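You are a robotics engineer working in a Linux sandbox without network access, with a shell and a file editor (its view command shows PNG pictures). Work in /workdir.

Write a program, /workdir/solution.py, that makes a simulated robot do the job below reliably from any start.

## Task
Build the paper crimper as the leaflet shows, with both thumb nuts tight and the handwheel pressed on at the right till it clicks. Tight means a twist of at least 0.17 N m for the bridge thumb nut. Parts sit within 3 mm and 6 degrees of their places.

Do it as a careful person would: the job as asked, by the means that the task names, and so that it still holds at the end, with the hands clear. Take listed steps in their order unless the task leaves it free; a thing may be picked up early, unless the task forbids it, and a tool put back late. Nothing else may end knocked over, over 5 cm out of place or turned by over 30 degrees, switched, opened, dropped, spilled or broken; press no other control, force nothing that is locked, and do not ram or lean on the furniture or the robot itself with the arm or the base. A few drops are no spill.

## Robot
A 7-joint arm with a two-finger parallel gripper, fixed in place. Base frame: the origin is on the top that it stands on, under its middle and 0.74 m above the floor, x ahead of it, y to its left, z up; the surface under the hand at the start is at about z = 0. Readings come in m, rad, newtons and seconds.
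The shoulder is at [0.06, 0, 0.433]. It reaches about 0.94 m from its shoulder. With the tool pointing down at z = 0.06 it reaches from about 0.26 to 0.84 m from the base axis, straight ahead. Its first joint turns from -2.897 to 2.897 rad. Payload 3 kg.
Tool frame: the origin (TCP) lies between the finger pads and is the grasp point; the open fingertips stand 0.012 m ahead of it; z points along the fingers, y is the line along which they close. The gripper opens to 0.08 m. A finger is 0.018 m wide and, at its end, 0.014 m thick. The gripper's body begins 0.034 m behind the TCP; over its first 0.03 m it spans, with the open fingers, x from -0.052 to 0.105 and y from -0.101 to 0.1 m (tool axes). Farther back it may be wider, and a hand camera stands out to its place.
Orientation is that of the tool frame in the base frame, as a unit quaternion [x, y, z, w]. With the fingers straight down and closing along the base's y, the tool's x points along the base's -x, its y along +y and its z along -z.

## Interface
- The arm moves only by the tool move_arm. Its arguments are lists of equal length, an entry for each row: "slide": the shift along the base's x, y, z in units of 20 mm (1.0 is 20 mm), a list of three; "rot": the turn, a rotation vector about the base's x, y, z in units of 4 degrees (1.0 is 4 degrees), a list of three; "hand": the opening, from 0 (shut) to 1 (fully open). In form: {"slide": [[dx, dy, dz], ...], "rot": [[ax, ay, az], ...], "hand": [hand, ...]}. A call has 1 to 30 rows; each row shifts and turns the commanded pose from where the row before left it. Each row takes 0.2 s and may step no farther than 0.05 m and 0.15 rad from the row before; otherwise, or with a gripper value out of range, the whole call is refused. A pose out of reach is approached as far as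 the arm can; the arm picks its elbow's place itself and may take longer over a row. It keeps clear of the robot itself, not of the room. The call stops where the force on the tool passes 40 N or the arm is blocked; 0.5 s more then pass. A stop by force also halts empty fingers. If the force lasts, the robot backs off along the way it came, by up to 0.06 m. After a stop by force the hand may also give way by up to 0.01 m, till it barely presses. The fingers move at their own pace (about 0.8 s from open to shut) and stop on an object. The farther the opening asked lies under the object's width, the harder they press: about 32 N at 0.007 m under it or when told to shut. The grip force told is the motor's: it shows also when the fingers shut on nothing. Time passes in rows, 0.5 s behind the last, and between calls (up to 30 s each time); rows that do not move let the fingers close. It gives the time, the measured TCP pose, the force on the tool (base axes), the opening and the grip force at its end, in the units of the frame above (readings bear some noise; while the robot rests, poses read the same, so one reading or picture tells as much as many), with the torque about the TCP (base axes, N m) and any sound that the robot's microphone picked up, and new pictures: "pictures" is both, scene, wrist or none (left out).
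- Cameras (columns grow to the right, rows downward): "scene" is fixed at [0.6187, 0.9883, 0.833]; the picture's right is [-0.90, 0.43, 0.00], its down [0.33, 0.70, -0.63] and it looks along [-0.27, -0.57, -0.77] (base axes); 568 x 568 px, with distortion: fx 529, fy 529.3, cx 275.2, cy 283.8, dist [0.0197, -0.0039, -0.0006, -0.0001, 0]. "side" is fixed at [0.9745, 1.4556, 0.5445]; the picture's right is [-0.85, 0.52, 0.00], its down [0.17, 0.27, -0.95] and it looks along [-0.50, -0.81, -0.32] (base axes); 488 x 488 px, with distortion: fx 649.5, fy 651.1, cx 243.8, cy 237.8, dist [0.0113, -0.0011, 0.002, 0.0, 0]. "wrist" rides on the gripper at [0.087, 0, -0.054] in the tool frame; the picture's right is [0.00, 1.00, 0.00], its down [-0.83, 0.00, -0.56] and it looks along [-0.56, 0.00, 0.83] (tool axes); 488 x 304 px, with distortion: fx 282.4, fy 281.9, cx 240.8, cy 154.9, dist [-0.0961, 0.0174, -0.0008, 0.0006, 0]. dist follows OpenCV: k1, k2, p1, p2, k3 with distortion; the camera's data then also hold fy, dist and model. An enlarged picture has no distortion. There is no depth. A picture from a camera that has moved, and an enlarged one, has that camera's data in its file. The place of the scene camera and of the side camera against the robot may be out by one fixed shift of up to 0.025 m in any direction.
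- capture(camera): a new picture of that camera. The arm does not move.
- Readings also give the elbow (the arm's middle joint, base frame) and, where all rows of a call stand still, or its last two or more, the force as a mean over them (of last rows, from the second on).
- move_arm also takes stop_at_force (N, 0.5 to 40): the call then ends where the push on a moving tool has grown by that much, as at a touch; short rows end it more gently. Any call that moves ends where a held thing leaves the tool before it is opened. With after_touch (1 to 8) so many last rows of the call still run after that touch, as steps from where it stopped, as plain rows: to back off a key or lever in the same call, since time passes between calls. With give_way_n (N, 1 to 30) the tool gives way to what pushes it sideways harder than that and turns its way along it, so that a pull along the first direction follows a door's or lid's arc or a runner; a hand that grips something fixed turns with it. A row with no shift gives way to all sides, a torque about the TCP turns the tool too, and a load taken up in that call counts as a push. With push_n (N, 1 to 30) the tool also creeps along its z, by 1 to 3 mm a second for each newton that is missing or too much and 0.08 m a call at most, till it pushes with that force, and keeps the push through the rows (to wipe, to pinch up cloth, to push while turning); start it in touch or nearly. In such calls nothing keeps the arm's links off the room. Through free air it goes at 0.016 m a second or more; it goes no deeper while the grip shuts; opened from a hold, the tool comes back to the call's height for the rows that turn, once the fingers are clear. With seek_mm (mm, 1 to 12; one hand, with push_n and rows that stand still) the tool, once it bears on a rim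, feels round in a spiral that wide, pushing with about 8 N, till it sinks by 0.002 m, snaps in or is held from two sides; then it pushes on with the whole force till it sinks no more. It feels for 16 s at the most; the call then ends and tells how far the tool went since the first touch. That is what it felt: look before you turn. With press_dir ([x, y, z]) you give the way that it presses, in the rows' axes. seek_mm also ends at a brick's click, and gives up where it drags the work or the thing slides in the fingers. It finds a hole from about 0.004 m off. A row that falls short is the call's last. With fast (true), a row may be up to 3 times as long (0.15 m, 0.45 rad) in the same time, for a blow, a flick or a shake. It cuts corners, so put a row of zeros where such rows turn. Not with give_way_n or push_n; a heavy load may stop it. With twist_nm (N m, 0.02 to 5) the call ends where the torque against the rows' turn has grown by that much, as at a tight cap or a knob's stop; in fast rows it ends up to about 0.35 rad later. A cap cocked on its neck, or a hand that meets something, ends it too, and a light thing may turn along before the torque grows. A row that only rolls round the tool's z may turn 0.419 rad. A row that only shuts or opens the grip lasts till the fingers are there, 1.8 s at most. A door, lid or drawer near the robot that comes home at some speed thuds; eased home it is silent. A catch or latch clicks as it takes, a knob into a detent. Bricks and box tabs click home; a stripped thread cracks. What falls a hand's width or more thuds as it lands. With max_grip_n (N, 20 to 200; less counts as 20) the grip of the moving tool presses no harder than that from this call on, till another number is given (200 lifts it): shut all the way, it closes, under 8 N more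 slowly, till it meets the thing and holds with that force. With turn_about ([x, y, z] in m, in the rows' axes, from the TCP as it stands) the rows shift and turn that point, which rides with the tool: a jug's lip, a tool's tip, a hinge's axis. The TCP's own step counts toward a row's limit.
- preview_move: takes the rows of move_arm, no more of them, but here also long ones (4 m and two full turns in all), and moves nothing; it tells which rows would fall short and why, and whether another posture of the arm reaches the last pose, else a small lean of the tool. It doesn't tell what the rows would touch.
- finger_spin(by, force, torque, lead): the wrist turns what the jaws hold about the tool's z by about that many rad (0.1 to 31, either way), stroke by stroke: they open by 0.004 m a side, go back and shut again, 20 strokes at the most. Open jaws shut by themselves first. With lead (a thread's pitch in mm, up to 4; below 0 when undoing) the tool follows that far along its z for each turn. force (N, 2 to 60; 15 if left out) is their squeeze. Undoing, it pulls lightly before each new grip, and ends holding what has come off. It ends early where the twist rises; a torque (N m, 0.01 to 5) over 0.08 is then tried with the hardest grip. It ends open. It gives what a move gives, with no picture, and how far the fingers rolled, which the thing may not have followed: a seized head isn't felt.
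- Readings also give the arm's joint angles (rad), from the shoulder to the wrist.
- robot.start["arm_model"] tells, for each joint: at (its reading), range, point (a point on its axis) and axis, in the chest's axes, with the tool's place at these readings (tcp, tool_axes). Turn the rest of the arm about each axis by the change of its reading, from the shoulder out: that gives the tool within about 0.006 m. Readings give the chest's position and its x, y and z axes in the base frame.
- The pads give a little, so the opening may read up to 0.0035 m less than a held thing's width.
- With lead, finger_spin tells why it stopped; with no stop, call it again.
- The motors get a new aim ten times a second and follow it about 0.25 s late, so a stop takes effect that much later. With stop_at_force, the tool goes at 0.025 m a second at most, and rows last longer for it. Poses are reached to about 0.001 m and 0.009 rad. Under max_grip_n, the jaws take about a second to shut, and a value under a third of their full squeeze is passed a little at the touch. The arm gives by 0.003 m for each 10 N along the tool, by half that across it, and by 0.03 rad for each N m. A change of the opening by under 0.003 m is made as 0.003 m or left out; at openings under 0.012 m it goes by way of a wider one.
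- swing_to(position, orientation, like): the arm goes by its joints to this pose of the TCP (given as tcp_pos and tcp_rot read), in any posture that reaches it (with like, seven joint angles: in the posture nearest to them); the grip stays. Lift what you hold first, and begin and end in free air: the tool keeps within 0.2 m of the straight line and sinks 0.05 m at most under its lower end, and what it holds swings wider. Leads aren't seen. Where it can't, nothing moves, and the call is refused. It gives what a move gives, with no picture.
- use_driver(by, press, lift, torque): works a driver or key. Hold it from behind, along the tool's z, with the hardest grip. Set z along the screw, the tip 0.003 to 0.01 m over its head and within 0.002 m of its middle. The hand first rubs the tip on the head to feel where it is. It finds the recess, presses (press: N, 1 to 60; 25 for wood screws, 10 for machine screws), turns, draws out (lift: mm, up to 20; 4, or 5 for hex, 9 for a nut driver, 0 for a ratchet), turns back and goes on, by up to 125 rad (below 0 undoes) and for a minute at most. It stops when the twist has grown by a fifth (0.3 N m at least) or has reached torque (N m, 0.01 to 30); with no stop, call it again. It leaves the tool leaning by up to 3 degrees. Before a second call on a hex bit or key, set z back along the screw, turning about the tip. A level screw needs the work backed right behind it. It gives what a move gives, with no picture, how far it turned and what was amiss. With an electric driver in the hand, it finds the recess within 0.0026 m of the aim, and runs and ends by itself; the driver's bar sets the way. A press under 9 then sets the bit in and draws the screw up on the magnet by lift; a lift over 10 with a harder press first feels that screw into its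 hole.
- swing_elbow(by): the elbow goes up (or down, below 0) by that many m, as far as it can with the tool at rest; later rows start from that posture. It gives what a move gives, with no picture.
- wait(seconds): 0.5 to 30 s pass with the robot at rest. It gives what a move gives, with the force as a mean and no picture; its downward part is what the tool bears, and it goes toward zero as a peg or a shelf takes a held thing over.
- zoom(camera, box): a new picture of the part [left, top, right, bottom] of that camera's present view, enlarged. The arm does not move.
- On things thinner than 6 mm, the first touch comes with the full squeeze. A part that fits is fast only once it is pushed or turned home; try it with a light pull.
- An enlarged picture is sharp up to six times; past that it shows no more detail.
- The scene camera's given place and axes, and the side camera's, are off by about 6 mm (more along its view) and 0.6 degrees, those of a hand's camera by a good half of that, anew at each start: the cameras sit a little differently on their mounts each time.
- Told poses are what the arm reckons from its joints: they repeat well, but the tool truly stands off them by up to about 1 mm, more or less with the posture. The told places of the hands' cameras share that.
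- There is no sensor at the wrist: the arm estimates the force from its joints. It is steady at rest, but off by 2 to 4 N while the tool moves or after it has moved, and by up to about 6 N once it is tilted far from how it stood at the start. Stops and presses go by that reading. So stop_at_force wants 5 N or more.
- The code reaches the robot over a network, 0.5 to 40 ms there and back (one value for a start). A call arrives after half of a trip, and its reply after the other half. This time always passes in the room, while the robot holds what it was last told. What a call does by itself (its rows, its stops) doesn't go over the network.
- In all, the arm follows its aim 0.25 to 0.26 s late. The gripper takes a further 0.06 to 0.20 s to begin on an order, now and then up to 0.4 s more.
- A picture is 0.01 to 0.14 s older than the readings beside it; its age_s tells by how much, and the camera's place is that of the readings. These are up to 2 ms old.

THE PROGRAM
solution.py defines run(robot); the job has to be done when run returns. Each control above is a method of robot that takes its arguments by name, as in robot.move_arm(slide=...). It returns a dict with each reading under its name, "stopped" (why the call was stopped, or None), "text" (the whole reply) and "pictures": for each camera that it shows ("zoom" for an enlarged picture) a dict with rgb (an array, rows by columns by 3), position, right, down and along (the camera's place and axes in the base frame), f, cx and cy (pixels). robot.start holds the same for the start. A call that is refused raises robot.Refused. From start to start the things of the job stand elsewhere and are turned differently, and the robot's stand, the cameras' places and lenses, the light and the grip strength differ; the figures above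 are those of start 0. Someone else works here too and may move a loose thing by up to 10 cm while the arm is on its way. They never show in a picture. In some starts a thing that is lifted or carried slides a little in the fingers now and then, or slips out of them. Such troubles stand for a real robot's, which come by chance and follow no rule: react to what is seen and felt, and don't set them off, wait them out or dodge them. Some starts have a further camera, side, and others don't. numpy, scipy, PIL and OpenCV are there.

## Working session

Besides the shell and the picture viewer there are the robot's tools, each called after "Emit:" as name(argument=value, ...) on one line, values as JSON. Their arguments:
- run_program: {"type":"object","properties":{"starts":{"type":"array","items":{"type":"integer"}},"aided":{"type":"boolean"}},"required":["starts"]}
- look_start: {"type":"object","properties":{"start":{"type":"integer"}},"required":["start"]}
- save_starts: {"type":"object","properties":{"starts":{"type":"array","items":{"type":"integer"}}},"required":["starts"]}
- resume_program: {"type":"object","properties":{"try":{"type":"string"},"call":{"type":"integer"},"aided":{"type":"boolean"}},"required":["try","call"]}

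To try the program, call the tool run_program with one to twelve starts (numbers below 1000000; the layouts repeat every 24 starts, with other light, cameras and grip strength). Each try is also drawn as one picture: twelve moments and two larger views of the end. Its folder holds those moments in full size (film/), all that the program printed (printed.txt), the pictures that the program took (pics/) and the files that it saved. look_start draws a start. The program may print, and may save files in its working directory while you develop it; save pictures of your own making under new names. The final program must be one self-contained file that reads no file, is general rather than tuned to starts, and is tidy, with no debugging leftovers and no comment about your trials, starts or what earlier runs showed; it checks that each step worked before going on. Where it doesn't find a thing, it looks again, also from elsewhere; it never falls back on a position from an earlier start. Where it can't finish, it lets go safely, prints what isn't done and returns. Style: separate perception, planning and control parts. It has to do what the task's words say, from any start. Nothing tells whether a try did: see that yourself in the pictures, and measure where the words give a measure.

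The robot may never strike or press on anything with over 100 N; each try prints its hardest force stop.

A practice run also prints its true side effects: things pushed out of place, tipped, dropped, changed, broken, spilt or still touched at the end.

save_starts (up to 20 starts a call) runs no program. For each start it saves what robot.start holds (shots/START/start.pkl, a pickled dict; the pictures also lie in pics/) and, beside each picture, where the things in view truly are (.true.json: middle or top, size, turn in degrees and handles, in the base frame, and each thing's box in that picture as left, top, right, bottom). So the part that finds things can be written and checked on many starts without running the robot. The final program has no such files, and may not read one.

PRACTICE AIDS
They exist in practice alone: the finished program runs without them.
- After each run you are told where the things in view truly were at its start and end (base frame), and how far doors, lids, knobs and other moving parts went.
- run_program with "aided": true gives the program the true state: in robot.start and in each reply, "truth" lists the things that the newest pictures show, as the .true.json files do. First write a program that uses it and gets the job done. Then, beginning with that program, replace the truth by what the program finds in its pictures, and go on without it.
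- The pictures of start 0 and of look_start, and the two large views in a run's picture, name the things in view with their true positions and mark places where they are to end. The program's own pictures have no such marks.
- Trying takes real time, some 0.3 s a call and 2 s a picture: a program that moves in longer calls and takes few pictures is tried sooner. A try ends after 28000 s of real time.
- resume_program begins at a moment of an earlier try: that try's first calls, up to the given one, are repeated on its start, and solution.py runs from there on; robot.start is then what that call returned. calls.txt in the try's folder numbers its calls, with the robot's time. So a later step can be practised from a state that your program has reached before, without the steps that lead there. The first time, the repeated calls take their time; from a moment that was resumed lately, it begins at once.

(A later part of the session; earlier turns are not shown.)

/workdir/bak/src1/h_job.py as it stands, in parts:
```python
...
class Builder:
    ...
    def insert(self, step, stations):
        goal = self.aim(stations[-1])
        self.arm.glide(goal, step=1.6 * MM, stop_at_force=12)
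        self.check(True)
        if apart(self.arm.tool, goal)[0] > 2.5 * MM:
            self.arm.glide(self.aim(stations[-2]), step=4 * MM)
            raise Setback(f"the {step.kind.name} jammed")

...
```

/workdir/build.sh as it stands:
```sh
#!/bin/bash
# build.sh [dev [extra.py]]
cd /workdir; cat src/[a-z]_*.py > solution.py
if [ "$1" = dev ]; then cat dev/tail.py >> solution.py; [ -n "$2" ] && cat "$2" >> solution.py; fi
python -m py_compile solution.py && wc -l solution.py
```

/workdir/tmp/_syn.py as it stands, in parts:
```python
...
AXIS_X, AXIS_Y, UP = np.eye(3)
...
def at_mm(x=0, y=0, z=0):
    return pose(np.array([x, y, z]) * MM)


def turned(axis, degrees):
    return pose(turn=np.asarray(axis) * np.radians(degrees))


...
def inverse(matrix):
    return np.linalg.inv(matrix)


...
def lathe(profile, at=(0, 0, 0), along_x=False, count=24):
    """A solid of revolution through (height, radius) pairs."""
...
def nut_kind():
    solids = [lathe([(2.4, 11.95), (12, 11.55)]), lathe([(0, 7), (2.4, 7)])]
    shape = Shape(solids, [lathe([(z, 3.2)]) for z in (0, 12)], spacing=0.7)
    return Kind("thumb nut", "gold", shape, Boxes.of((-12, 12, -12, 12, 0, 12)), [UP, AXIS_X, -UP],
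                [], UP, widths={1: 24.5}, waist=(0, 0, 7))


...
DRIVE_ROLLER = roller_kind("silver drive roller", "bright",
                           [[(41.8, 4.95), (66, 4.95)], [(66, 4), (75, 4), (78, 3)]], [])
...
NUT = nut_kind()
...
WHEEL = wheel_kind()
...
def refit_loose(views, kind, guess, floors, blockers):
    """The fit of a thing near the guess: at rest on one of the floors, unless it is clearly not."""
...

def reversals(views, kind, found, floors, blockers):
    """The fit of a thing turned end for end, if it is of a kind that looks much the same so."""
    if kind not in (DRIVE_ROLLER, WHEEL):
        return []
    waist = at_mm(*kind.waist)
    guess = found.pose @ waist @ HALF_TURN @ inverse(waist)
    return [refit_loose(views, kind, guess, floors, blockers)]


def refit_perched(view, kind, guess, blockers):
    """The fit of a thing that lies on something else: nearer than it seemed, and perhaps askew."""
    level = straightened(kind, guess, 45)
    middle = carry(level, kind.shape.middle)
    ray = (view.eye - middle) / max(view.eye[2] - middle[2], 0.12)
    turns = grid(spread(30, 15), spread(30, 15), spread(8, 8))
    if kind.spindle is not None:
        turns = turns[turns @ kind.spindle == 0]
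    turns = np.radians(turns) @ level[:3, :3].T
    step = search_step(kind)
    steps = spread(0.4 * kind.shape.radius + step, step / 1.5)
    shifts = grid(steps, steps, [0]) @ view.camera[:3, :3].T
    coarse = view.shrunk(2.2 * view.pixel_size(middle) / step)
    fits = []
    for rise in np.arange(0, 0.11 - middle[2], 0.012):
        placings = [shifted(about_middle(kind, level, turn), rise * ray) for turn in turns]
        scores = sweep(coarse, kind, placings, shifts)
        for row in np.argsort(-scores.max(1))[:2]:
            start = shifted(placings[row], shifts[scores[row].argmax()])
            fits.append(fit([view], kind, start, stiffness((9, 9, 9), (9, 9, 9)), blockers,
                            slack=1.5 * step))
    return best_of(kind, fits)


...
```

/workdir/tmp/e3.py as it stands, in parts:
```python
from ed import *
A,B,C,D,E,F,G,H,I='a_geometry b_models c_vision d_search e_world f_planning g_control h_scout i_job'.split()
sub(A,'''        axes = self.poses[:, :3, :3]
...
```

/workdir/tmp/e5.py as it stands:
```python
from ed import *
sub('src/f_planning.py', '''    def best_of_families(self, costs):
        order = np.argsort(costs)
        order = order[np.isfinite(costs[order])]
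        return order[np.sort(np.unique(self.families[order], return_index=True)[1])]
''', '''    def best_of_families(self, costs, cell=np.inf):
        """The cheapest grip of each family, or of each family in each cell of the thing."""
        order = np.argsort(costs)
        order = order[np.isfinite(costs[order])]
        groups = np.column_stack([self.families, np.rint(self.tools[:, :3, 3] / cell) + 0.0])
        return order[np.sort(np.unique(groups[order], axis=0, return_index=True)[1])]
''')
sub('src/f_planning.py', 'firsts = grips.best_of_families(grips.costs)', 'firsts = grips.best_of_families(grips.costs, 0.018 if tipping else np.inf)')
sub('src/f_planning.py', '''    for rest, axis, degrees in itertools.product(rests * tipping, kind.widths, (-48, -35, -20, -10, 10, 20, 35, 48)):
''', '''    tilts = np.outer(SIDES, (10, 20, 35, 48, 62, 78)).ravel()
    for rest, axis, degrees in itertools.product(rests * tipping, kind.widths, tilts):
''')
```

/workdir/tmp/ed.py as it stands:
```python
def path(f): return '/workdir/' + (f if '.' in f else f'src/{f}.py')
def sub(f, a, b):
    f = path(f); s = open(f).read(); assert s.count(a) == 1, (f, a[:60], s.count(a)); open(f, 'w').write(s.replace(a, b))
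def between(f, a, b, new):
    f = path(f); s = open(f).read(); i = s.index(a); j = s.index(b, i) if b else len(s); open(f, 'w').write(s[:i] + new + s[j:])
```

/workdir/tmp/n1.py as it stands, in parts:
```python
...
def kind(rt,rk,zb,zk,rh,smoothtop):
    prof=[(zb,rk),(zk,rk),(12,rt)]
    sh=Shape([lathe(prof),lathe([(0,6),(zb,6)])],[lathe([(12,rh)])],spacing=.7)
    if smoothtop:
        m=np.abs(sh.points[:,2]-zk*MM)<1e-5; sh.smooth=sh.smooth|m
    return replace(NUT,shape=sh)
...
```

View /workdir/tmp/m.png

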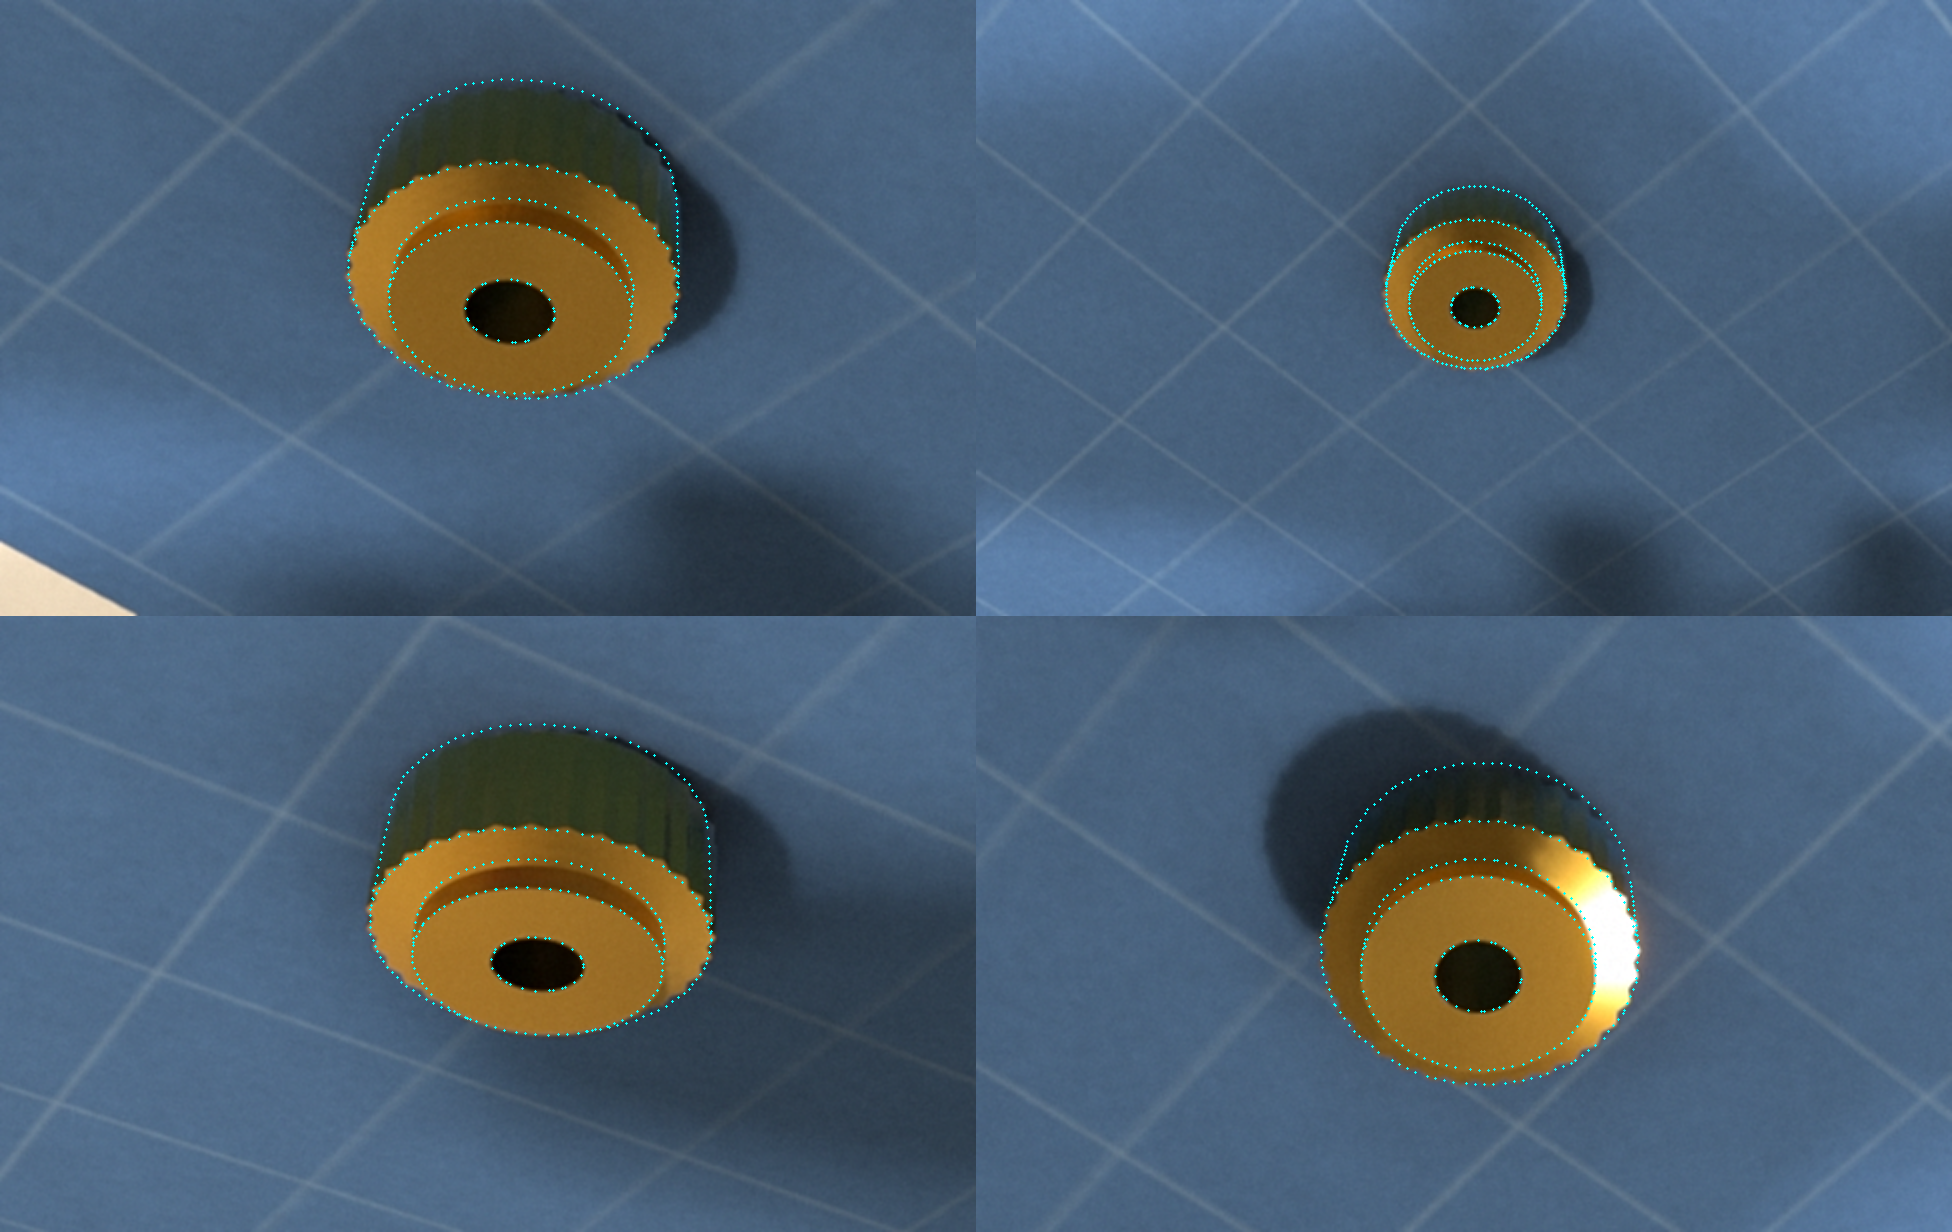

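```bash
cd /workdir; sed -n 175,615p src/f_planning.py
```

```text
    """A way to put a part down."""
    tipping: bool             # whether it may be let go other than upright
    drop: float               # from how high it may be let go


STYLES = [Style(False, 0), Style(True, 0), Style(True, 0.025)]


@cache
def landings(kind, tipping):
    """Poses in which a kind may be let go on the mat, each with the pose in which it settles.

    Without tipping it is let go upright; with it, also in other rests and tilted out of them."""
    rests = [twin for up in kind.rests[:None if tipping else 1]
             for twin in kind.alike(lying(kind, up, 0, MAT_TOP))]
    if tipping and kind.spindle is not None:
        rests += [rest @ turned(kind.spindle, 180) for rest in rests]
    pairs = [(rest, rest) for rest in rests]
    centre = kind.shape.filling.mean(0)
    tilts = np.outer(SIDES, (10, 20, 35, 48, 62, 78)).ravel()
    for rest, axis, degrees in itertools.product(rests * tipping, kind.widths, tilts):
        turn = rest[:3, axis] * np.radians(degrees)
        shares = np.linspace(0, 1 + 6 / abs(degrees), 9)
        ups = [about_middle(kind, rest, share * turn)[2, :3] for share in shares]
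        falls_back = (np.diff([kind.depth(up) + centre @ up for up in ups]) > 0).all()
        if abs(turn[2]) < 0.01 and falls_back:
            release = about_middle(kind, rest, turn)
            release[2, 3] = MAT_TOP + kind.depth(release[2, :3])
            pairs.append((release, rest))
    return pairs


@dataclass
class Pick:
    """A way for the hand to come to a thing, and to leave with it."""
    tool: np.ndarray
    opening: float            # of the jaws as they come
    width: float              # of the thing between them once they are shut
    in_hand: np.ndarray       # the thing in the tool frame
    leaving: list             # shifts from the tool's pose
    cost: float

    @property
    def stand_off(self):
        return self.tool @ pose((0, 0, -STAND_OFF))

    @property
    def way_out(self):
        return [shifted(self.tool, shift) for shift in self.leaving]


@dataclass
class Route:
    rise: list                # tool poses, straight up
    swings: list              # tool poses and their postures, to go to by the joints
    fall: list                # tool poses, straight down


class Planner:
    def __init__(self, start, world):
        self.kinematics, self.world = Kinematics(start), world
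        self.least_height = 0.1       # for crossing the bench; raised once the arm meets something
        self.arm_room = ARM_ROOMS[0]  # less only where the present step's seat calls for it
        self.failures = []            # tool poses at which a pick failed, or that had no way there
        self.bad_grips = []           # grips with which the present part didn't get into its seat

    # -- Routes ----------------------------------------------------------------------------------

    def clearance(self, tools, boxes, obstacles, enough):
        """The gap between what the arm carries and the obstacles or the mat, for each pose."""
        return np.minimum(boxes.gap(tools, obstacles, enough), boxes.lowest(tools) - MAT_TOP)

    def elbow_room(self, postures, obstacles):
        """For each posture, how far the arm's links are from the obstacles and the mat."""
        points = self.kinematics.skeleton(postures)
        distances = np.minimum(obstacles.distances(points).min(2), points[..., 2] - MAT_TOP)
        return (distances - self.kinematics.GIRTHS).min(1)

    def has_room(self, joints, tools):
        """Whether the arm's links stay clear when the tool goes on from this posture."""
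        postures = self.kinematics.solve(np.array(tools), joints, 10)[0]
        return self.elbow_room(postures, self.world.obstacles()).min() > self.arm_room

    def ladder(self, tool, joints):
        """Poses and postures that rise from these, away from the near or far end of the reach."""
        rises = np.arange(15) * 0.03
        outward = self.kinematics.outward(tool[:3, 3])
        radius = np.linalg.norm(outward)
        to_ease = np.clip(radius, INNER_REACH, 0.68) - radius
        for slope in (0.8, 1.2, 1.7, 2.5):
            shifts = np.clip(to_ease, -slope / 2 * rises, slope * rises)
            rungs = np.array([shifted(tool, rise * UP + shift * unit(outward))
                              for rise, shift in zip(rises, shifts)])
            postures, strain = self.kinematics.solve(rungs, joints, 10)
            count = 1 + np.isfinite(strain[1:]).cumprod().sum()
            if count > 2:
                break
        return rungs[:count], postures[:count]

    def swings(self, start, end):
        """Postures that divide a straight line of the joints so that no part of it bulges much."""
        for count in range(1, 6):
            postures = np.linspace(start, end, 8 * count + 1)
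            places = self.kinematics.forward(postures)[0][:, :3, 3]
            pieces = [places[first:first + 9] for first in range(0, 8 * count, 8)]
            if all(np.linalg.norm(piece - np.linspace(piece[0], piece[-1], 9), axis=1).max() < 0.12
                   and piece[:, 2].min() > piece[[0, -1], 2].min() - 0.03 for piece in pieces):
                break
        return postures[8::8]

    def route(self, joints, goal, boxes):
        """The lowest clear way from this posture to a tool pose, or None."""
        goal_joints, strain = self.kinematics.solve(goal[None])
        obstacles = self.world.obstacles()
        if not np.isfinite(strain[0]) or self.elbow_room(goal_joints, obstacles) < self.arm_room:
            return None
        start = self.kinematics.forward(joints[None])[0][0]
        ladders = self.ladder(start, joints), self.ladder(goal, goal_joints[0])
        at_ends = self.clearance(np.array([start, goal]), boxes, obstacles, 0.03) - 2 * MM
        elbow_room = self.elbow_room(np.array([joints, goal_joints[0]]), obstacles).min() - 5 * MM
        lowest = max(min(start[2, 3], goal[2, 3]) - 0.01, self.least_height)
        for room, height in itertools.product((0.025, 0.005), np.arange(lowest, 0.5, 0.03)):
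            counts = [np.searchsorted(rungs[:, 2, 3], height) + 1 for rungs, _ in ladders]
            (rise, up), (fall, down) = [(rungs[:count], postures[:count])
                                        for (rungs, postures), count in zip(ladders, counts)]
            across = np.linspace(up[-1], down[-1], int(np.abs(up[-1] - down[-1]).max() / 0.04) + 2)
            halfway = [(part[1:] + part[:-1]) / 2 for part in (up, down)]
            postures = np.vstack([across, up, down, *halfway])
            tools = self.kinematics.forward(postures)[0]
            from_ends = np.linalg.norm(tools[:, None, :3, 3] - [start[:3, 3], goal[:3, 3]], axis=2)
            needed = np.minimum((at_ends + 6 * room * from_ends).min(1), room)
            needed[:len(across)] = np.maximum(needed[:len(across)], 0.012)
            needed_by_arm = min(elbow_room, self.arm_room + room)
            if ((self.clearance(tools, boxes, obstacles, 0.03) >= needed).all()
                    and self.elbow_room(postures, obstacles).min() > needed_by_arm):
                swings = self.swings(up[-1], down[-1])
                ends = [*self.kinematics.forward(swings)[0][:-1], fall[-1]]
                return Route(list(rise[1:]), list(zip(ends, swings)), list(fall[-2::-1]))
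        return None

    def parking(self, joints, eye):
        """Tool poses in which the arm hides little of the mat from a camera, the best first."""
        tools = np.array([turned(UP, bearing) @ pose((radius, 0, height)) @ POINTING_DOWN
                          for bearing, radius, height
                          in grid(spread(120, 15), (0.42, 0.55), (0.36, 0.48))])
        postures, strain = self.kinematics.solve(tools)
        hands = (tools[:, None] @ PALM_BOXES.poses)[..., :3, 3]
        bulk = np.hstack([self.kinematics.skeleton(postures), hands, tools[:, None, :3, 3]])
        rays = unit(np.insert(spots_on(self.world.mat, 0.08, 0.04), 2, 0, axis=1) - eye)
        misses = np.linalg.norm(np.cross((bulk - eye)[:, :, None], rays), axis=-1).min(1)
        travel = np.abs(postures - joints)[:, :4].max(1)
        costs = strain + 20 * (misses < 0.11).mean(1) + 0.3 * travel
        roomy = hand_boxes(FULL_OPENING).gap(tools, self.world.obstacles(), 0.1) > 0.06
        return [tools[index] for index in np.argsort(costs) if roomy[index]]

    def viewpoints(self, joints, boxes, mount, thing, distance):
        """Tool poses from which the wrist camera sees a thing, the handiest first."""
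        pitches, tools, costs = {20: 0, 0: 0.3, 35: 0.6, 50: 2, -15: 2}, [], []
        for yaw, pitch, stretch in itertools.product(range(0, 360, 20), pitches, (1, 1.3, 1.7)):
            tool = turned(UP, yaw) @ POINTING_DOWN @ turned(AXIS_Y, pitch)
            aim = carry(tool @ mount, UP * distance * stretch)
            tools.append(shifted(tool, thing.middle - aim))
            costs.append(pitches[pitch] + 1.5 * (stretch - 1))
        tools = np.array(tools)
        postures, strain = self.kinematics.solve(tools)
        gaps = self.clearance(tools, boxes, self.world.obstacles(), 0.04)
        costs += strain + 0.3 * np.abs(postures - joints).max(1) + np.where(gaps < 0.025, np.inf, 0)
        filling, blockers = carry(thing.pose, thing.kind.shape.filling), self.world.blockers(thing)
        for index in np.flatnonzero(np.isfinite(costs)):
            eye = (tools[index] @ mount)[:3, 3]
            costs[index] += 5 * (1 - unhidden(filling, eye, blockers).mean())
        return [tools[index] for index in cheapest(costs)]

    # -- Grips -----------------------------------------------------------------------------------

    def handling(self, tools, grips, obstacles, least, roomy, most_lean=0.6):
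        """What each tool pose (a column for each grip) costs: inf where it can't be."""
        lean, roll = 1 + tools[..., 2, 2], tools[..., 2, 1] ** 2
        costs = np.where((lean < most_lean) & (roll < 0.52), 3 * lean + 5 * roll, np.inf)
        mat = MAT.boxes.grown(np.array([3, 3, 0]) * MM).placed(self.world.mat)
        for opening in np.unique(grips.openings):
            hand = hand_boxes(opening)
            rows, columns = np.nonzero(np.isfinite(costs) & (grips.openings == opening))
            held = tools[rows, columns]
            above = np.minimum(hand.lowest(held), hand.gap(held, mat, 4 * MM))
            gaps = np.full(len(held), -1.0)
            gaps[above > 1.5 * MM] = hand.gap(held[above > 1.5 * MM], obstacles, roomy)
            costs[rows, columns] += np.where(gaps < least, np.inf, ramp(gaps, roomy, least)
                                             + 0.3 * ramp(above, 3.5 * MM, 1.5 * MM))
        rows, columns = np.nonzero(np.isfinite(costs))
        if len(rows):
            _, leaders, members = np.unique(grips.families[columns] * len(tools) + rows,
                                            return_index=True, return_inverse=True)
            seeds = self.kinematics.solve(tools[rows, columns][leaders])[0]
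            room = self.elbow_room(seeds, obstacles)
            cramped = np.where(room < self.arm_room, np.inf, 3 * ramp(room, 0.035, self.arm_room))
            strain = self.kinematics.solve(tools[rows, columns], seeds[members], 7)[1]
            costs[rows, columns] += strain + cramped[members]
        return costs

    def passable(self, stations, boxes, obstacles, least):
        """Whether the tool can go straight from each of these poses to the next."""
        tools = np.array([stations[0]] + [tool for start, end in zip(stations, stations[1:])
                                          for tool in between(start, end, 0.01)])
        first, strain = self.kinematics.solve(tools[:1])
        if not np.isfinite(strain[0]) or boxes.gap(tools, obstacles, 0.01).min() < least:
            return False
        postures, strain = self.kinematics.solve(tools, first[0])
        room = self.elbow_room(postures, obstacles).min()
        return np.isfinite(strain).all() and room > self.arm_room

    def workable(self, thing, pick):
        """Whether the hand can close in for a pick, and leave with the thing."""
        others, load = self.world.obstacles(thing), thing.kind.boxes.placed(pick.in_hand)
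        way = np.array([pick.tool, *between(pick.way_out[0], pick.way_out[-1], 0.01)])
        gaps = load.gap(way, others, 0.01)
        return gaps.min() > min(gaps[0], 0) - MM and self.passable(
            [pick.stand_off, pick.tool, *pick.way_out], hand_boxes(pick.opening), others, 0)

    def picks(self, thing, grips, onward, skew=None):
        """Picks of a thing, the best first; onward gives what each grip costs after the pick.

        With a skew (degrees), the jaws come wider and askew, and line the thing up as they shut."""
        kind, rough = thing.kind, skew is not None
        placings = spins(kind, straightened(kind, thing.pose, 30 if rough else 2.5), 180)
        tools = grips.at(placings)
        if rough:
            tools[..., :3, :3] = turned(UP, skew)[:3, :3] @ tools[..., :3, :3]
            play = (6 + 0.9 * abs(skew)) * MM
            widest = min(2 * kind.shape.radius + PLAY, FULL_OPENING)
            grips = replace(grips, openings=np.minimum(grips.openings + play, widest),
                            costs=grips.costs + play / 0.03)
        obstacles = self.world.obstacles(None if rough else thing)
        costs = self.handling(tools, grips, obstacles, 1.5 * MM, 8 * MM) + grips.costs
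        usable = np.isfinite(costs).any(0)
        if not usable.any():
            return
        grips, tools, costs = grips[usable], tools[:, usable], costs[:, usable]
        costs = costs + onward(grips)
        costs[likenesses(tools, self.failures) > 0] = np.inf
        options = [(costs[row, column], row, column) for row in range(len(placings))
                   for column in grips.best_of_families(costs[row])]
        for cost, row, column in sorted(options)[:25]:
            tool, grip = tools[row, column], grips[column]
            backward = UP * 5 * MM - np.outer((0, STAND_OFF), tool[:3, 2])
            choices = [Pick(tool, grip.openings, grip.widths, inverse(grip.tools), leaving, cost)
                       for leaving in ([UP * LIFT], backward)]
            yield from itertools.islice((pick for pick in choices if self.workable(thing, pick)), 1)

    def seat_costs(self, step, grips, least):
        """The ways in which a part can sit in its seat, and what each grip costs for each."""
        kind = step.kind
        seats = [spun for seat in kind.alike(step.seat) for spun in spins(kind, seat, 360)]
        placings = [self.world.frame.pose @ step.stations(seat)[-1] for seat in seats]
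        costs = self.handling(grips.at(placings), grips, self.world.obstacles(), least, 4 * MM)
        costs[:, np.abs(grips.tools[:, next(iter(kind.widths)), 1]) < 0.7] = np.inf
        if kind is NUT:           # it is turned about the tool's own axis
            nuts = inverse(grips.tools)
            costs[:, (np.abs(nuts[:, 2, 2]) < 0.996) | (np.abs(nuts[:, 0, 3]) > 4 * MM)] = np.inf
        if kind is WHEEL:         # with the camera over the bridge, the shaft is hidden from it
            costs += 1.5 * (grips.tools[:, 0, 0] < 0)
        return seats, costs

    def seating(self, step, in_hand, width, joints=None, least=-0.4 * MM):
        """The best way for a held part to sit in its seat, or None if the grip allows none."""
        seats, costs = self.seat_costs(step, Grips.only(in_hand, width), least)
        frame, costs = self.world.frame.pose, costs[:, 0]
        if joints is not None:
            tools = frame @ np.array(seats) @ inverse(in_hand)
            postures = self.kinematics.solve(tools)[0]
            costs += 9 * likenesses(pose(frame[:3, :3] @ step.way[0] * MM) @ tools, self.failures)
            wound_up = (self.kinematics.low[6] + self.kinematics.high[6] - FIRST_TURN) / 2
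            costs += (3 * np.abs(postures[:, 6] - wound_up) if step.kind is NUT
                      else 0.3 * np.abs(postures - joints).max(1))
        for index in cheapest(costs, 4):
            way = [frame @ station @ inverse(in_hand) for station in step.stations(seats[index])]
            if self.passable(way, hand_boxes(width), self.world.obstacles(), least):
                return seats[index]
        return None

    def fits(self, step, in_hand, width):
        """Whether a part that is held so goes into its seat, with a little room to spare."""
        return self.seating(step, in_hand, width, least=0.5 * MM) is not None

    def suited(self, step):
        """The step, with a lower way for a nut near the base: an upright tool can't rise there."""
        seat = self.world.frame.pose @ step.seat
        near = np.linalg.norm(self.kinematics.outward(seat[:3, 3])) < INNER_REACH
        return replace(step, way=from_above(17, 13)) if near and step.kind is NUT else step

    def can_seat(self, step):
        """Whether any grip does for a step's seat. Leaves the arm as much room as that allows."""
        grips = grips_of(step.kind)
        grips = grips[grips.best_of_families(grips.costs, 6 * MM)]
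        with self.world.without(self.world.loose):
            for self.arm_room in ARM_ROOMS:
                costs = self.seat_costs(step, grips, 0.6 * MM)[1].min(0) + grips.costs
                if any(self.fits(step, inverse(grip.tools), grip.widths)
                       for grip in grips[grips.best_of_families(costs)]):
                    return True
        return False

    def direct_picks(self, thing, step):
        """Picks with which the part goes straight into its seat."""
        def onward(grips):
            with self.world.without([thing]):
                costs = self.seat_costs(step, grips, 0.6 * MM)[1].min(0)
            return costs + likenesses(grips.tools, self.bad_grips) ** 2 / 2

        for pick in self.picks(thing, grips_of(thing.kind), onward):
            with self.world.without([thing]):
                fits = self.fits(step, pick.in_hand, pick.width)
            if fits:
                yield pick

    # -- Putting a part down, to grip it anew ------------------------------------------------------

    def crowding(self, thing, places):
        """How hard a part would be to grip at each place: for things near it, and for the reach."""
        tall, size = self.world.obstacles(thing).grown(UP * 0.04), thing.kind.shape.radius
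        radii = np.linalg.norm(self.kinematics.outward(places), axis=1)
        return (3 * ramp(tall.distances(places).min(1), size + 0.06, size)
                + 20 * np.maximum(np.abs(radii - 0.48) - 0.13, 0))

    def resting_places(self, thing):
        """A few bare places on the mat, well within reach."""
        bare, size = self.world.bare, thing.kind.shape.radius
        places = np.column_stack([bare[:, :2], np.full(len(bare), 0.02)])
        costs = (3 * ramp(bare[:, 2], size + 0.025, size - 0.015) + self.crowding(thing, places)
                 + np.linalg.norm(places - thing.middle, axis=1))
        chosen = []
        for place in places[np.argsort(costs)]:
            if len(chosen) < 3 and all(np.linalg.norm(place - other) > 0.08 for other in chosen):
                chosen.append(place)
        return [place * (1, 1, 0) for place in chosen]

    def rest_costs(self, thing, grips, tipping, drop):
        """Landings of a part on the mat (see landings), and what each grip costs for each."""
        kind, pairs, extras = thing.kind, [], []
        places = self.resting_places(thing)[:2 if tipping else 3]
        for rank, place in enumerate(places):
            for yaw, (release, rest) in itertools.product(range(0, 360, 45 if tipping else 30),
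                                                          landings(kind, tipping)):
                pairs.append(pose(place) @ turned(UP, yaw) @ [shifted(release, UP * drop), rest])
                extras.append(0.4 * rank + kind.tilt(rest) / 20 + apart(release, rest)[1] / 20)
        if not pairs:
            raise Setback("no bare place is seen on the mat")
        pairs, obstacles = np.array(pairs), self.world.obstacles(thing)
        gaps = np.minimum(*[kind.boxes.gap(pairs[:, end], obstacles, 0.01) for end in (0, 1)])
        costs = self.handling(grips.at(pairs[:, 0]), grips, obstacles, 4 * MM, 0.02,
                              1.1 if tipping else 0.6)
        return pairs, costs + np.where(gaps < 8 * MM, np.inf, extras)[:, None]

    def restings(self, thing, in_hand, width, style):
        """The best few landings of a held part."""
        pairs, costs = self.rest_costs(thing, Grips.only(in_hand, width), *style)
        return pairs[cheapest(costs[:, 0], 8)]

    def useful_restings(self, thing, in_hand, width, style):
        """Landings after which a held part is more upright or can be gripped for its seat."""
        kind, step = thing.kind, self.suited(self.world.steps_left(thing.kind)[0])
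        for release, rest in self.restings(thing, in_hand, width, style):
            with self.world.without([thing]):
                useful = (kind.tilt(rest) < kind.tilt(thing.pose) - 25
                          or any(self.direct_picks(Thing(kind, rest), step)))
            if useful:
                yield release, rest

    def ways_to_put_down(self, thing, in_hand, width):
        """The useful landings of a held part, and then the others."""
        for choose, style in itertools.product((self.useful_restings, self.restings), STYLES):
            yield from choose(thing, in_hand, width, style)

    def moving_picks(self, thing, style, skew=None):
        """Picks with which the part can be put down elsewhere."""
        def onward(grips):
            costs = np.full(len(grips), np.inf)
            firsts = grips.best_of_families(grips.costs, 0.018 if style.tipping else np.inf)
            costs[firsts] = self.rest_costs(thing, grips[firsts], *style)[1].min(0)
            return costs

        return itertools.islice(self.picks(thing, grips_of(thing.kind), onward, skew), 6)

    def staging_picks(self, thing):
        """Picks with which the part can be put down in a better place, or a better way up."""
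        for style in STYLES:
            for pick in self.moving_picks(thing, style):
                if any(self.useful_restings(thing, pick.in_hand, pick.width, style)):
                    yield pick

    def freeing_picks(self, thing):
        """Picks of any sort that get a part out of a tight place."""
        picks = [pick for skew in (None, *spread(45, 5))
                 for pick in self.moving_picks(thing, STYLES[1], skew)]
        return sorted(picks, key=lambda pick: pick.cost)

    def rakings(self, thing):
        """Ways to push a part into the open with the sides of the shut fingers, the best first."""
        courses = [turned(UP, heading(thing.pose[:3, 0]) + veer) for veer in range(0, 360, 15)]
        places = np.array([thing.middle + 2 * RAKE_STROKE * course[:3, 0] for course in courses]
                          + [thing.middle])
        costs = self.crowding(thing, places) + [40 * max(self.world.off_mat(place) + 0.03, 0)
                                                for place in places]
        gainful, picks = np.flatnonzero(costs < costs[-1]), []
        for number, lean, depth, side in itertools.product(
                gainful, range(0, 66, 5), (12, 6), (np.eye(4), HALF_TURN)):
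            facing = pose(thing.middle) @ courses[number] @ turned(AXIS_Y, lean)
            corners = carry(inverse(facing), thing.corners)
            back, _, height = corners[(corners @ (1, 0, -0.05)).argmin()]
            behind = (back - PAD_HALF - MM, 0, height + FINGERTIP - depth * MM)
            tool = facing @ pose(behind) @ POINTING_DOWN @ side
            picks.append(Pick(tool, 0, 0, inverse(tool) @ thing.pose,
                              [RAKE_STROKE * courses[number][:3, 0]],
                              costs[number] - 100 * back + lean / 15 - depth / 2))
        if not picks:
            return []
        tools = np.array([pick.tool for pick in picks])
        costs = np.array([pick.cost for pick in picks])
        grips = Grips(tools, *np.zeros((3, len(picks))), np.arange(len(picks)))
        costs += self.handling(tools[None], grips, self.world.obstacles(thing), 1.5 * MM, 0.02)[0]
        costs += 2 * likenesses(tools, self.failures)
        return [picks[index] for index in cheapest(costs, 30) if self.workable(thing, picks[index])]

    def useful_picks(self, thing, step):
        yield from itertools.islice(self.direct_picks(thing, step), 8)
        yield from self.staging_picks(thing)

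    def last_resorts(self, thing):
        """Ways of any sort to get a part out of a tight place."""
        return self.rakings(thing) or self.freeing_picks(thing)

    def hindrance(self, thing, plan):
        """The loose neighbour that has to go before plan gives a pick of a thing, or None."""
        near = self.world.neighbours(thing, 0.2)
        for gone in [[other] for other in near] + [near] * (len(near) > 1):
            with self.world.without(gone):
                if any(plan(thing)):
                    return gone[0]
        return None
```

```bash
cd /workdir; cat dev/x37.py dev/x_nut.py; sed -n 120,217p src/e_world.py; sed -n 62,85p src/d_search.py; cat tmp/ed.py
```

```text
def DEV(robot):
    first = pickle.load(open('/workdir/shots/13/start.pkl', 'rb'))
    pics = {n: robot.capture(camera=n)['pictures'][n] for n in ('scene', 'wrist')}
    robot.start = {**robot.wait(seconds=0.5), 'arm_model': first['arm_model'], 'pictures': pics}
    b = Builder(robot); b.world.done = 8
    b.arm.grip(FULL_OPENING)
    b.arm.glide(pose((.35, .1, .4)) @ turned(UP, heading(b.arm.tool[:3, 1]) - 90) @ POINTING_DOWN, step=0.04)
    global FRAME
    bare = FRAME; [assembly(n) for n in range(12)]
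    FRAME = assembly(8)
    try: b.scout.prepare()
    finally: FRAME = bare
    calib_report(b.scout)
    for step in STEPS[8:]:
        persist(b.do, b.planner.suited(step))
    b.finish()
    print('done', b.world.done)
_wrap_method('edge_closer', lambda s, th: f'{s.world.leaflet.doubt} {np.round(s.world.leaflet.pose[:3, 3] * 1e3)}')
def DEV(robot):
    b, name, (step, gap) = resumed(robot, '/workdir/runs/025_start2/state_419.pkl')
    arm = b.arm
    def nut():
        o = robot.capture(camera='wrist')
        c = [t for t in o['truth'] if 'nut' in t['name']]
        t = min(c, key=lambda t: np.linalg.norm(np.array(t['centre']) - arm.tool[:3, 3]))
        return t['centre'], t['yaw']
    deep_grip = pose((0, 0, FINGERTIP + 2.3 * MM)) @ POINTING_DOWN
    b.pilot.width = NUT.widths[1] * MM
    b.let_go()
    seat = at_mm(z=-step.short) @ b.stations(step, deep_grip)[-1]
    wound_up = shifted(b.world.frame.pose @ seat @ inverse(deep_grip), UP * gap)
    b.pilot.travel(shifted(wound_up, UP * 0.035))
    arm.glide(wound_up, step=5 * MM, stop_at_force=9); arm.settle(wound_up)
    print('R', arm.tool[:3, 3], nut())
    for by, tq in [(12, .17), (12, .17), (12, .17), (6, .17), (1, .17), (1, .17), (1, .17), (1, .17), (1, .28), (1, .28), (1, .28), (1, .28)]:
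        o = robot.finger_spin(by=by, force=20, torque=tq, lead=1); arm.read(o)
        print('R', by, tq, o['time_s'], o['tcp_pos'], o['joint angles'], o['text'].split('\n')[-3:], {k: v for k, v in o.items() if 'roll' in k}, nut())
            yield
        finally:
            self.loose = loose

    def neighbours(self, thing, radius):
        """The other loose things near a thing, the nearest first."""
        distances = {other: np.linalg.norm(other.middle - thing.middle) for other in self.loose}
        return [other for other in sorted(self.loose, key=distances.get)
                if other is not thing and distances[other] < radius]

    def steps_left(self, kind):
        return [step for step in STEPS[self.done:] if step.kind is kind]

    def leads(self, kind):
        """Where things of this kind seem to be, the likeliest first. Two strikes put one out."""
        leads = [thing for thing in self.loose
                 if thing.kind is kind and sum(map(thing.overlaps, self.strikes)) < 2]
        return sorted(leads, key=lambda thing: -thing.quality)

    def rule_out(self, thing):
        self.loose.remove(thing)
        self.ruled_out.append(thing)
        self.stray = thing.middle

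    def note_step_done(self):
        self.strikes.clear()
        self.done += 1
        self.frame.kind = assembly(self.done)
        self.loose = [thing for thing in self.loose if self.steps_left(thing.kind)]
        if self.leaflet is not None:
            self.leaflet.doubt = max(self.leaflet.doubt, LEAFLET_DOUBT)

    def off_mat(self, place):
        return (np.abs(carry(inverse(self.mat), place)[:2]) - MAT_HALF).max()

    def floors(self, thing):
        """The heights on which a thing may rest where it is."""
        frame = self.frame.kind.boxes.placed(self.frame.pose)
        if frame.distances(thing.middle * (1, 1, 0.01)).min() < 0.01:
            return [MAT_TOP, MAT_TOP + FRAME_FLOOR]
        outside = self.off_mat(thing.middle)
        on_mat = sorted({MAT_TOP, MAT_TOP + thing.kind.stand})
        return [0.0] * int(outside > -0.012) + on_mat * int(outside < 0.012)

    def likelihood(self, kind, placing):
        """Parts are mostly on the mat, and mostly upright."""
        return ((1 - 0.3 * ramp(self.off_mat(placing[:3, 3]), 0.03, 0.12))
                * (1 - 0.15 * (kind.tilt(placing) > 25)))

    def read_bench(self, view):
        """Finds the mat and the leaflet in a fixed camera's picture."""
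        mat = find_mat(view)
        if mat is None:
            raise Setback("the mat isn't seen")
        leaflet = find_leaflet(view, mat)
        self.leaflet = None if leaflet is None else Thing(LEAFLET, leaflet, doubt=0.018)
        behind = np.zeros(3) if leaflet is None else leaflet[:3, 3]
        self.mat = mat if carry(inverse(mat), behind)[1] > 0 else mat @ HALF_TURN

    def read_frame(self, view, spots, doubt):
        """Searches a picture for the frame, and tells whether it is there."""
        kind = assembly(self.done)
        fits = [found for found in search(view, kind, spots, places=2) if found.support > 0.4]
        if fits:
            found = fits[0].pose
            place = view.ground(view.project(found[None, :3, 3])[0], MAT_TOP)[0]
            level = pose(place) @ turned(UP, heading(found[:3, 0]))
            self.frame = Thing(kind, level, doubt=doubt)
        return bool(fits)

    def read_parts(self, view, kind, spots, floor=MAT_TOP):
        """Searches a picture for loose parts of a kind."""
        wanted = len(self.steps_left(kind))
        fits = search(view, kind, spots, self.blockers(), wanted + 2, floor)
        leads = [Thing(kind, found.pose, found.quality * self.likelihood(kind, found.pose), 3 * MM)
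                 for found in fits]
        for lead in sorted(leads, key=lambda thing: -thing.quality):
            known = self.things() + [thing for thing in self.ruled_out if thing.kind is kind]
            enough = 0.3 if len(self.leads(kind)) < wanted else 0.7
            if lead.quality > enough and not any(map(lead.overlaps, known)):
                self.loose.append(lead)

    def read_all_parts(self, view):
        """Searches a fixed camera's picture anew for all the parts that are still wanted."""
        self.loose, self.stray = [], None
        for kind in filter(self.steps_left, PART_KINDS):
            self.read_parts(view, kind, spots_on(self.mat, 0.1, search_step(kind)))

    def read_bare_places(self, view):
        cell = 4 * MM
        local = grid(spread(MAT_HALF[0] + cell, cell), spread(MAT_HALF[1] + cell, cell), [MAT_TOP])
        points = carry(self.mat, local)
        blue = view.read(view.colours["blue"], view.project(points)[0]) > 0.3
        blue = blue.astype(np.uint8).reshape(len(np.unique(local[:, 0])), -1)
        room = cv2.distanceTransform(cv2.medianBlur(blue, 3), cv2.DIST_L2, 5).ravel() * cell
        self.bare = np.column_stack([points[:, :2], room])[room > 0.02][::3]


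            across = placing[:3, :3].T @ across * (1 if kind.spindle[0] else -1)
            placing = placing @ pose(turn=kind.spindle * np.arctan2(
                np.cross(AXIS_Y, across) @ kind.spindle, across[1]))
    up = placing[:3, :3] @ np.round(placing[2, :3])
    if unit(up)[2] > np.cos(np.radians(degrees)) and np.linalg.norm(up) < 1.1:
        placing = about_middle(kind, placing, np.cross(up, UP))
    return placing


def best_guesses(kind, candidates, places):
    """From scored poses, the best few orientations at each of the best few places."""
    groups = []
    for _, placing in sorted(candidates, key=lambda candidate: -candidate[0]):
        middle = carry(placing, kind.shape.middle)
        group = next((group for group in groups if np.linalg.norm(
            carry(group[0], kind.shape.middle) - middle) < 0.8 * kind.shape.radius), None)
        if group is None:
            groups += [[placing]] if len(groups) < places else []
        elif len(group) < 4 and all(kind.mismatch(placing, other)[1] > 28 for other in group):
            group.append(placing)
    return groups


def promising(view, kind, spots, known):
def path(f): return '/workdir/' + (f if '.' in f else f'src/{f}.py')
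def sub(f, a, b):
    f = path(f); s = open(f).read(); assert s.count(a) == 1, (f, a[:60], s.count(a)); open(f, 'w').write(s.replace(a, b))
def between(f, a, b, new):
    f = path(f); s = open(f).read(); i = s.index(a); j = s.index(b, i) if b else len(s); open(f, 'w').write(s[:i] + new + s[j:])
```

```bash
cd /workdir; python - <<'E'
import sys; sys.path.insert(0,'tmp')
from ed import *
sub('b_models', "lathe([(0, 7), (2.4, 7)])]", "lathe([(0, 8.7), (2.4, 8.7)])]")
between('d_search', 'def reversals(', 'def refit_perched(', '''def end_for_end(kind, placing):
    """The pose of a thing turned end for end, if it is of a kind that looks much the same so."""
    if kind not in (DRIVE_ROLLER, WHEEL, NUT):
        return []
    waist = at_mm(*kind.waist)
    return [placing @ waist @ turned(np.cross(kind.spindle, AXIS_Y), 180) @ inverse(waist)]


def reversals(views, kind, found, floors, blockers):
    return [refit_loose(views, kind, guess, floors, blockers)
            for guess in end_for_end(kind, found.pose)]


''')
E
./build.sh dev; ls runs/*/ids.pkl | wc -l; ls -d runs/*/ids.pkl | tail -50 | tr '\n' ' '; nproc; sed -n 1,15p dev/e5.py
```

```text
2946 solution.py
61
runs/037_start9/ids.pkl runs/038_start9/ids.pkl runs/039_start9/ids.pkl runs/040_start9/ids.pkl runs/041_start12/ids.pkl runs/041_start13/ids.pkl runs/041_start15/ids.pkl runs/041_start16/ids.pkl runs/041_start18/ids.pkl runs/041_start21/ids.pkl runs/041_start22/ids.pkl runs/041_start23/ids.pkl runs/043_start9/ids.pkl runs/044_start21/ids.pkl runs/045_start9/ids.pkl runs/046_start9/ids.pkl runs/047_start21/ids.pkl runs/048_start21/ids.pkl runs/049_start9/ids.pkl runs/050_start12/ids.pkl runs/051_start17/ids.pkl runs/052_start14/ids.pkl runs/053_start19/ids.pkl runs/054_start18/ids.pkl runs/055_start36/ids.pkl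 runs/055_start38/ids.pkl runs/055_start41/ids.pkl runs/055_start43/ids.pkl runs/055_start45/ids.pkl runs/055_start57/ids.pkl runs/056_start57/ids.pkl runs/057_start42/ids.pkl runs/057_start44/ids.pkl runs/057_start49/ids.pkl runs/057_start50/ids.pkl runs/057_start53/ids.pkl runs/057_start81/ids.pkl runs/058_start2/ids.pkl runs/059_start9/ids.pkl runs/060_start9/ids.pkl runs/061_start9/ids.pkl runs/062_start9/ids.pkl runs/070_start37/ids.pkl runs/071_start37/ids.pkl runs/072_start37/ids.pkl runs/072_start46/ids.pkl runs/080_start11/ids.pkl runs/080_start46/ids.pkl runs/080_start51/ids.pkl runs/080_start9/ids.pkl 2

def DEV(robot):
    arm = Arm(robot); arm.asked = 0
    def tr():
        return [(t['name'][:14], t['centre'], t['yaw']) for t in (robot.truth or []) if any(k in t['name'] for k in ('wheel', 'frame', 'drive'))]
    d = -np.array([np.cos(np.radians(93.9)), np.sin(np.radians(93.9)), 0])
    p0 = arm.tool[:3, 3].copy()
    def rep(tag):
        print(tag, 'went', np.round((arm.tool[:3, 3] - p0) @ d * 1e3, 1), 'f', arm.force, 'w', arm.opening, 'heard', arm.heard, '|', arm.stopped)
    robot.capture(camera='scene'); print(tr())
    for k in range(7):
        arm.glide(shifted(arm.tool, d * 0.004), step=MM, stop_at_force=33); rep(k)
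        print(' ', robot.log[-1][2]['text'].replace('\n', ' | ')[:900] if arm.heard not in ('', 'None', '[]') or arm.stopped else '')
        o = robot.wait(seconds=0.5); print('  rest f', o['ft_force'])
        robot.capture(camera='scene'); print(' ', tr())
```

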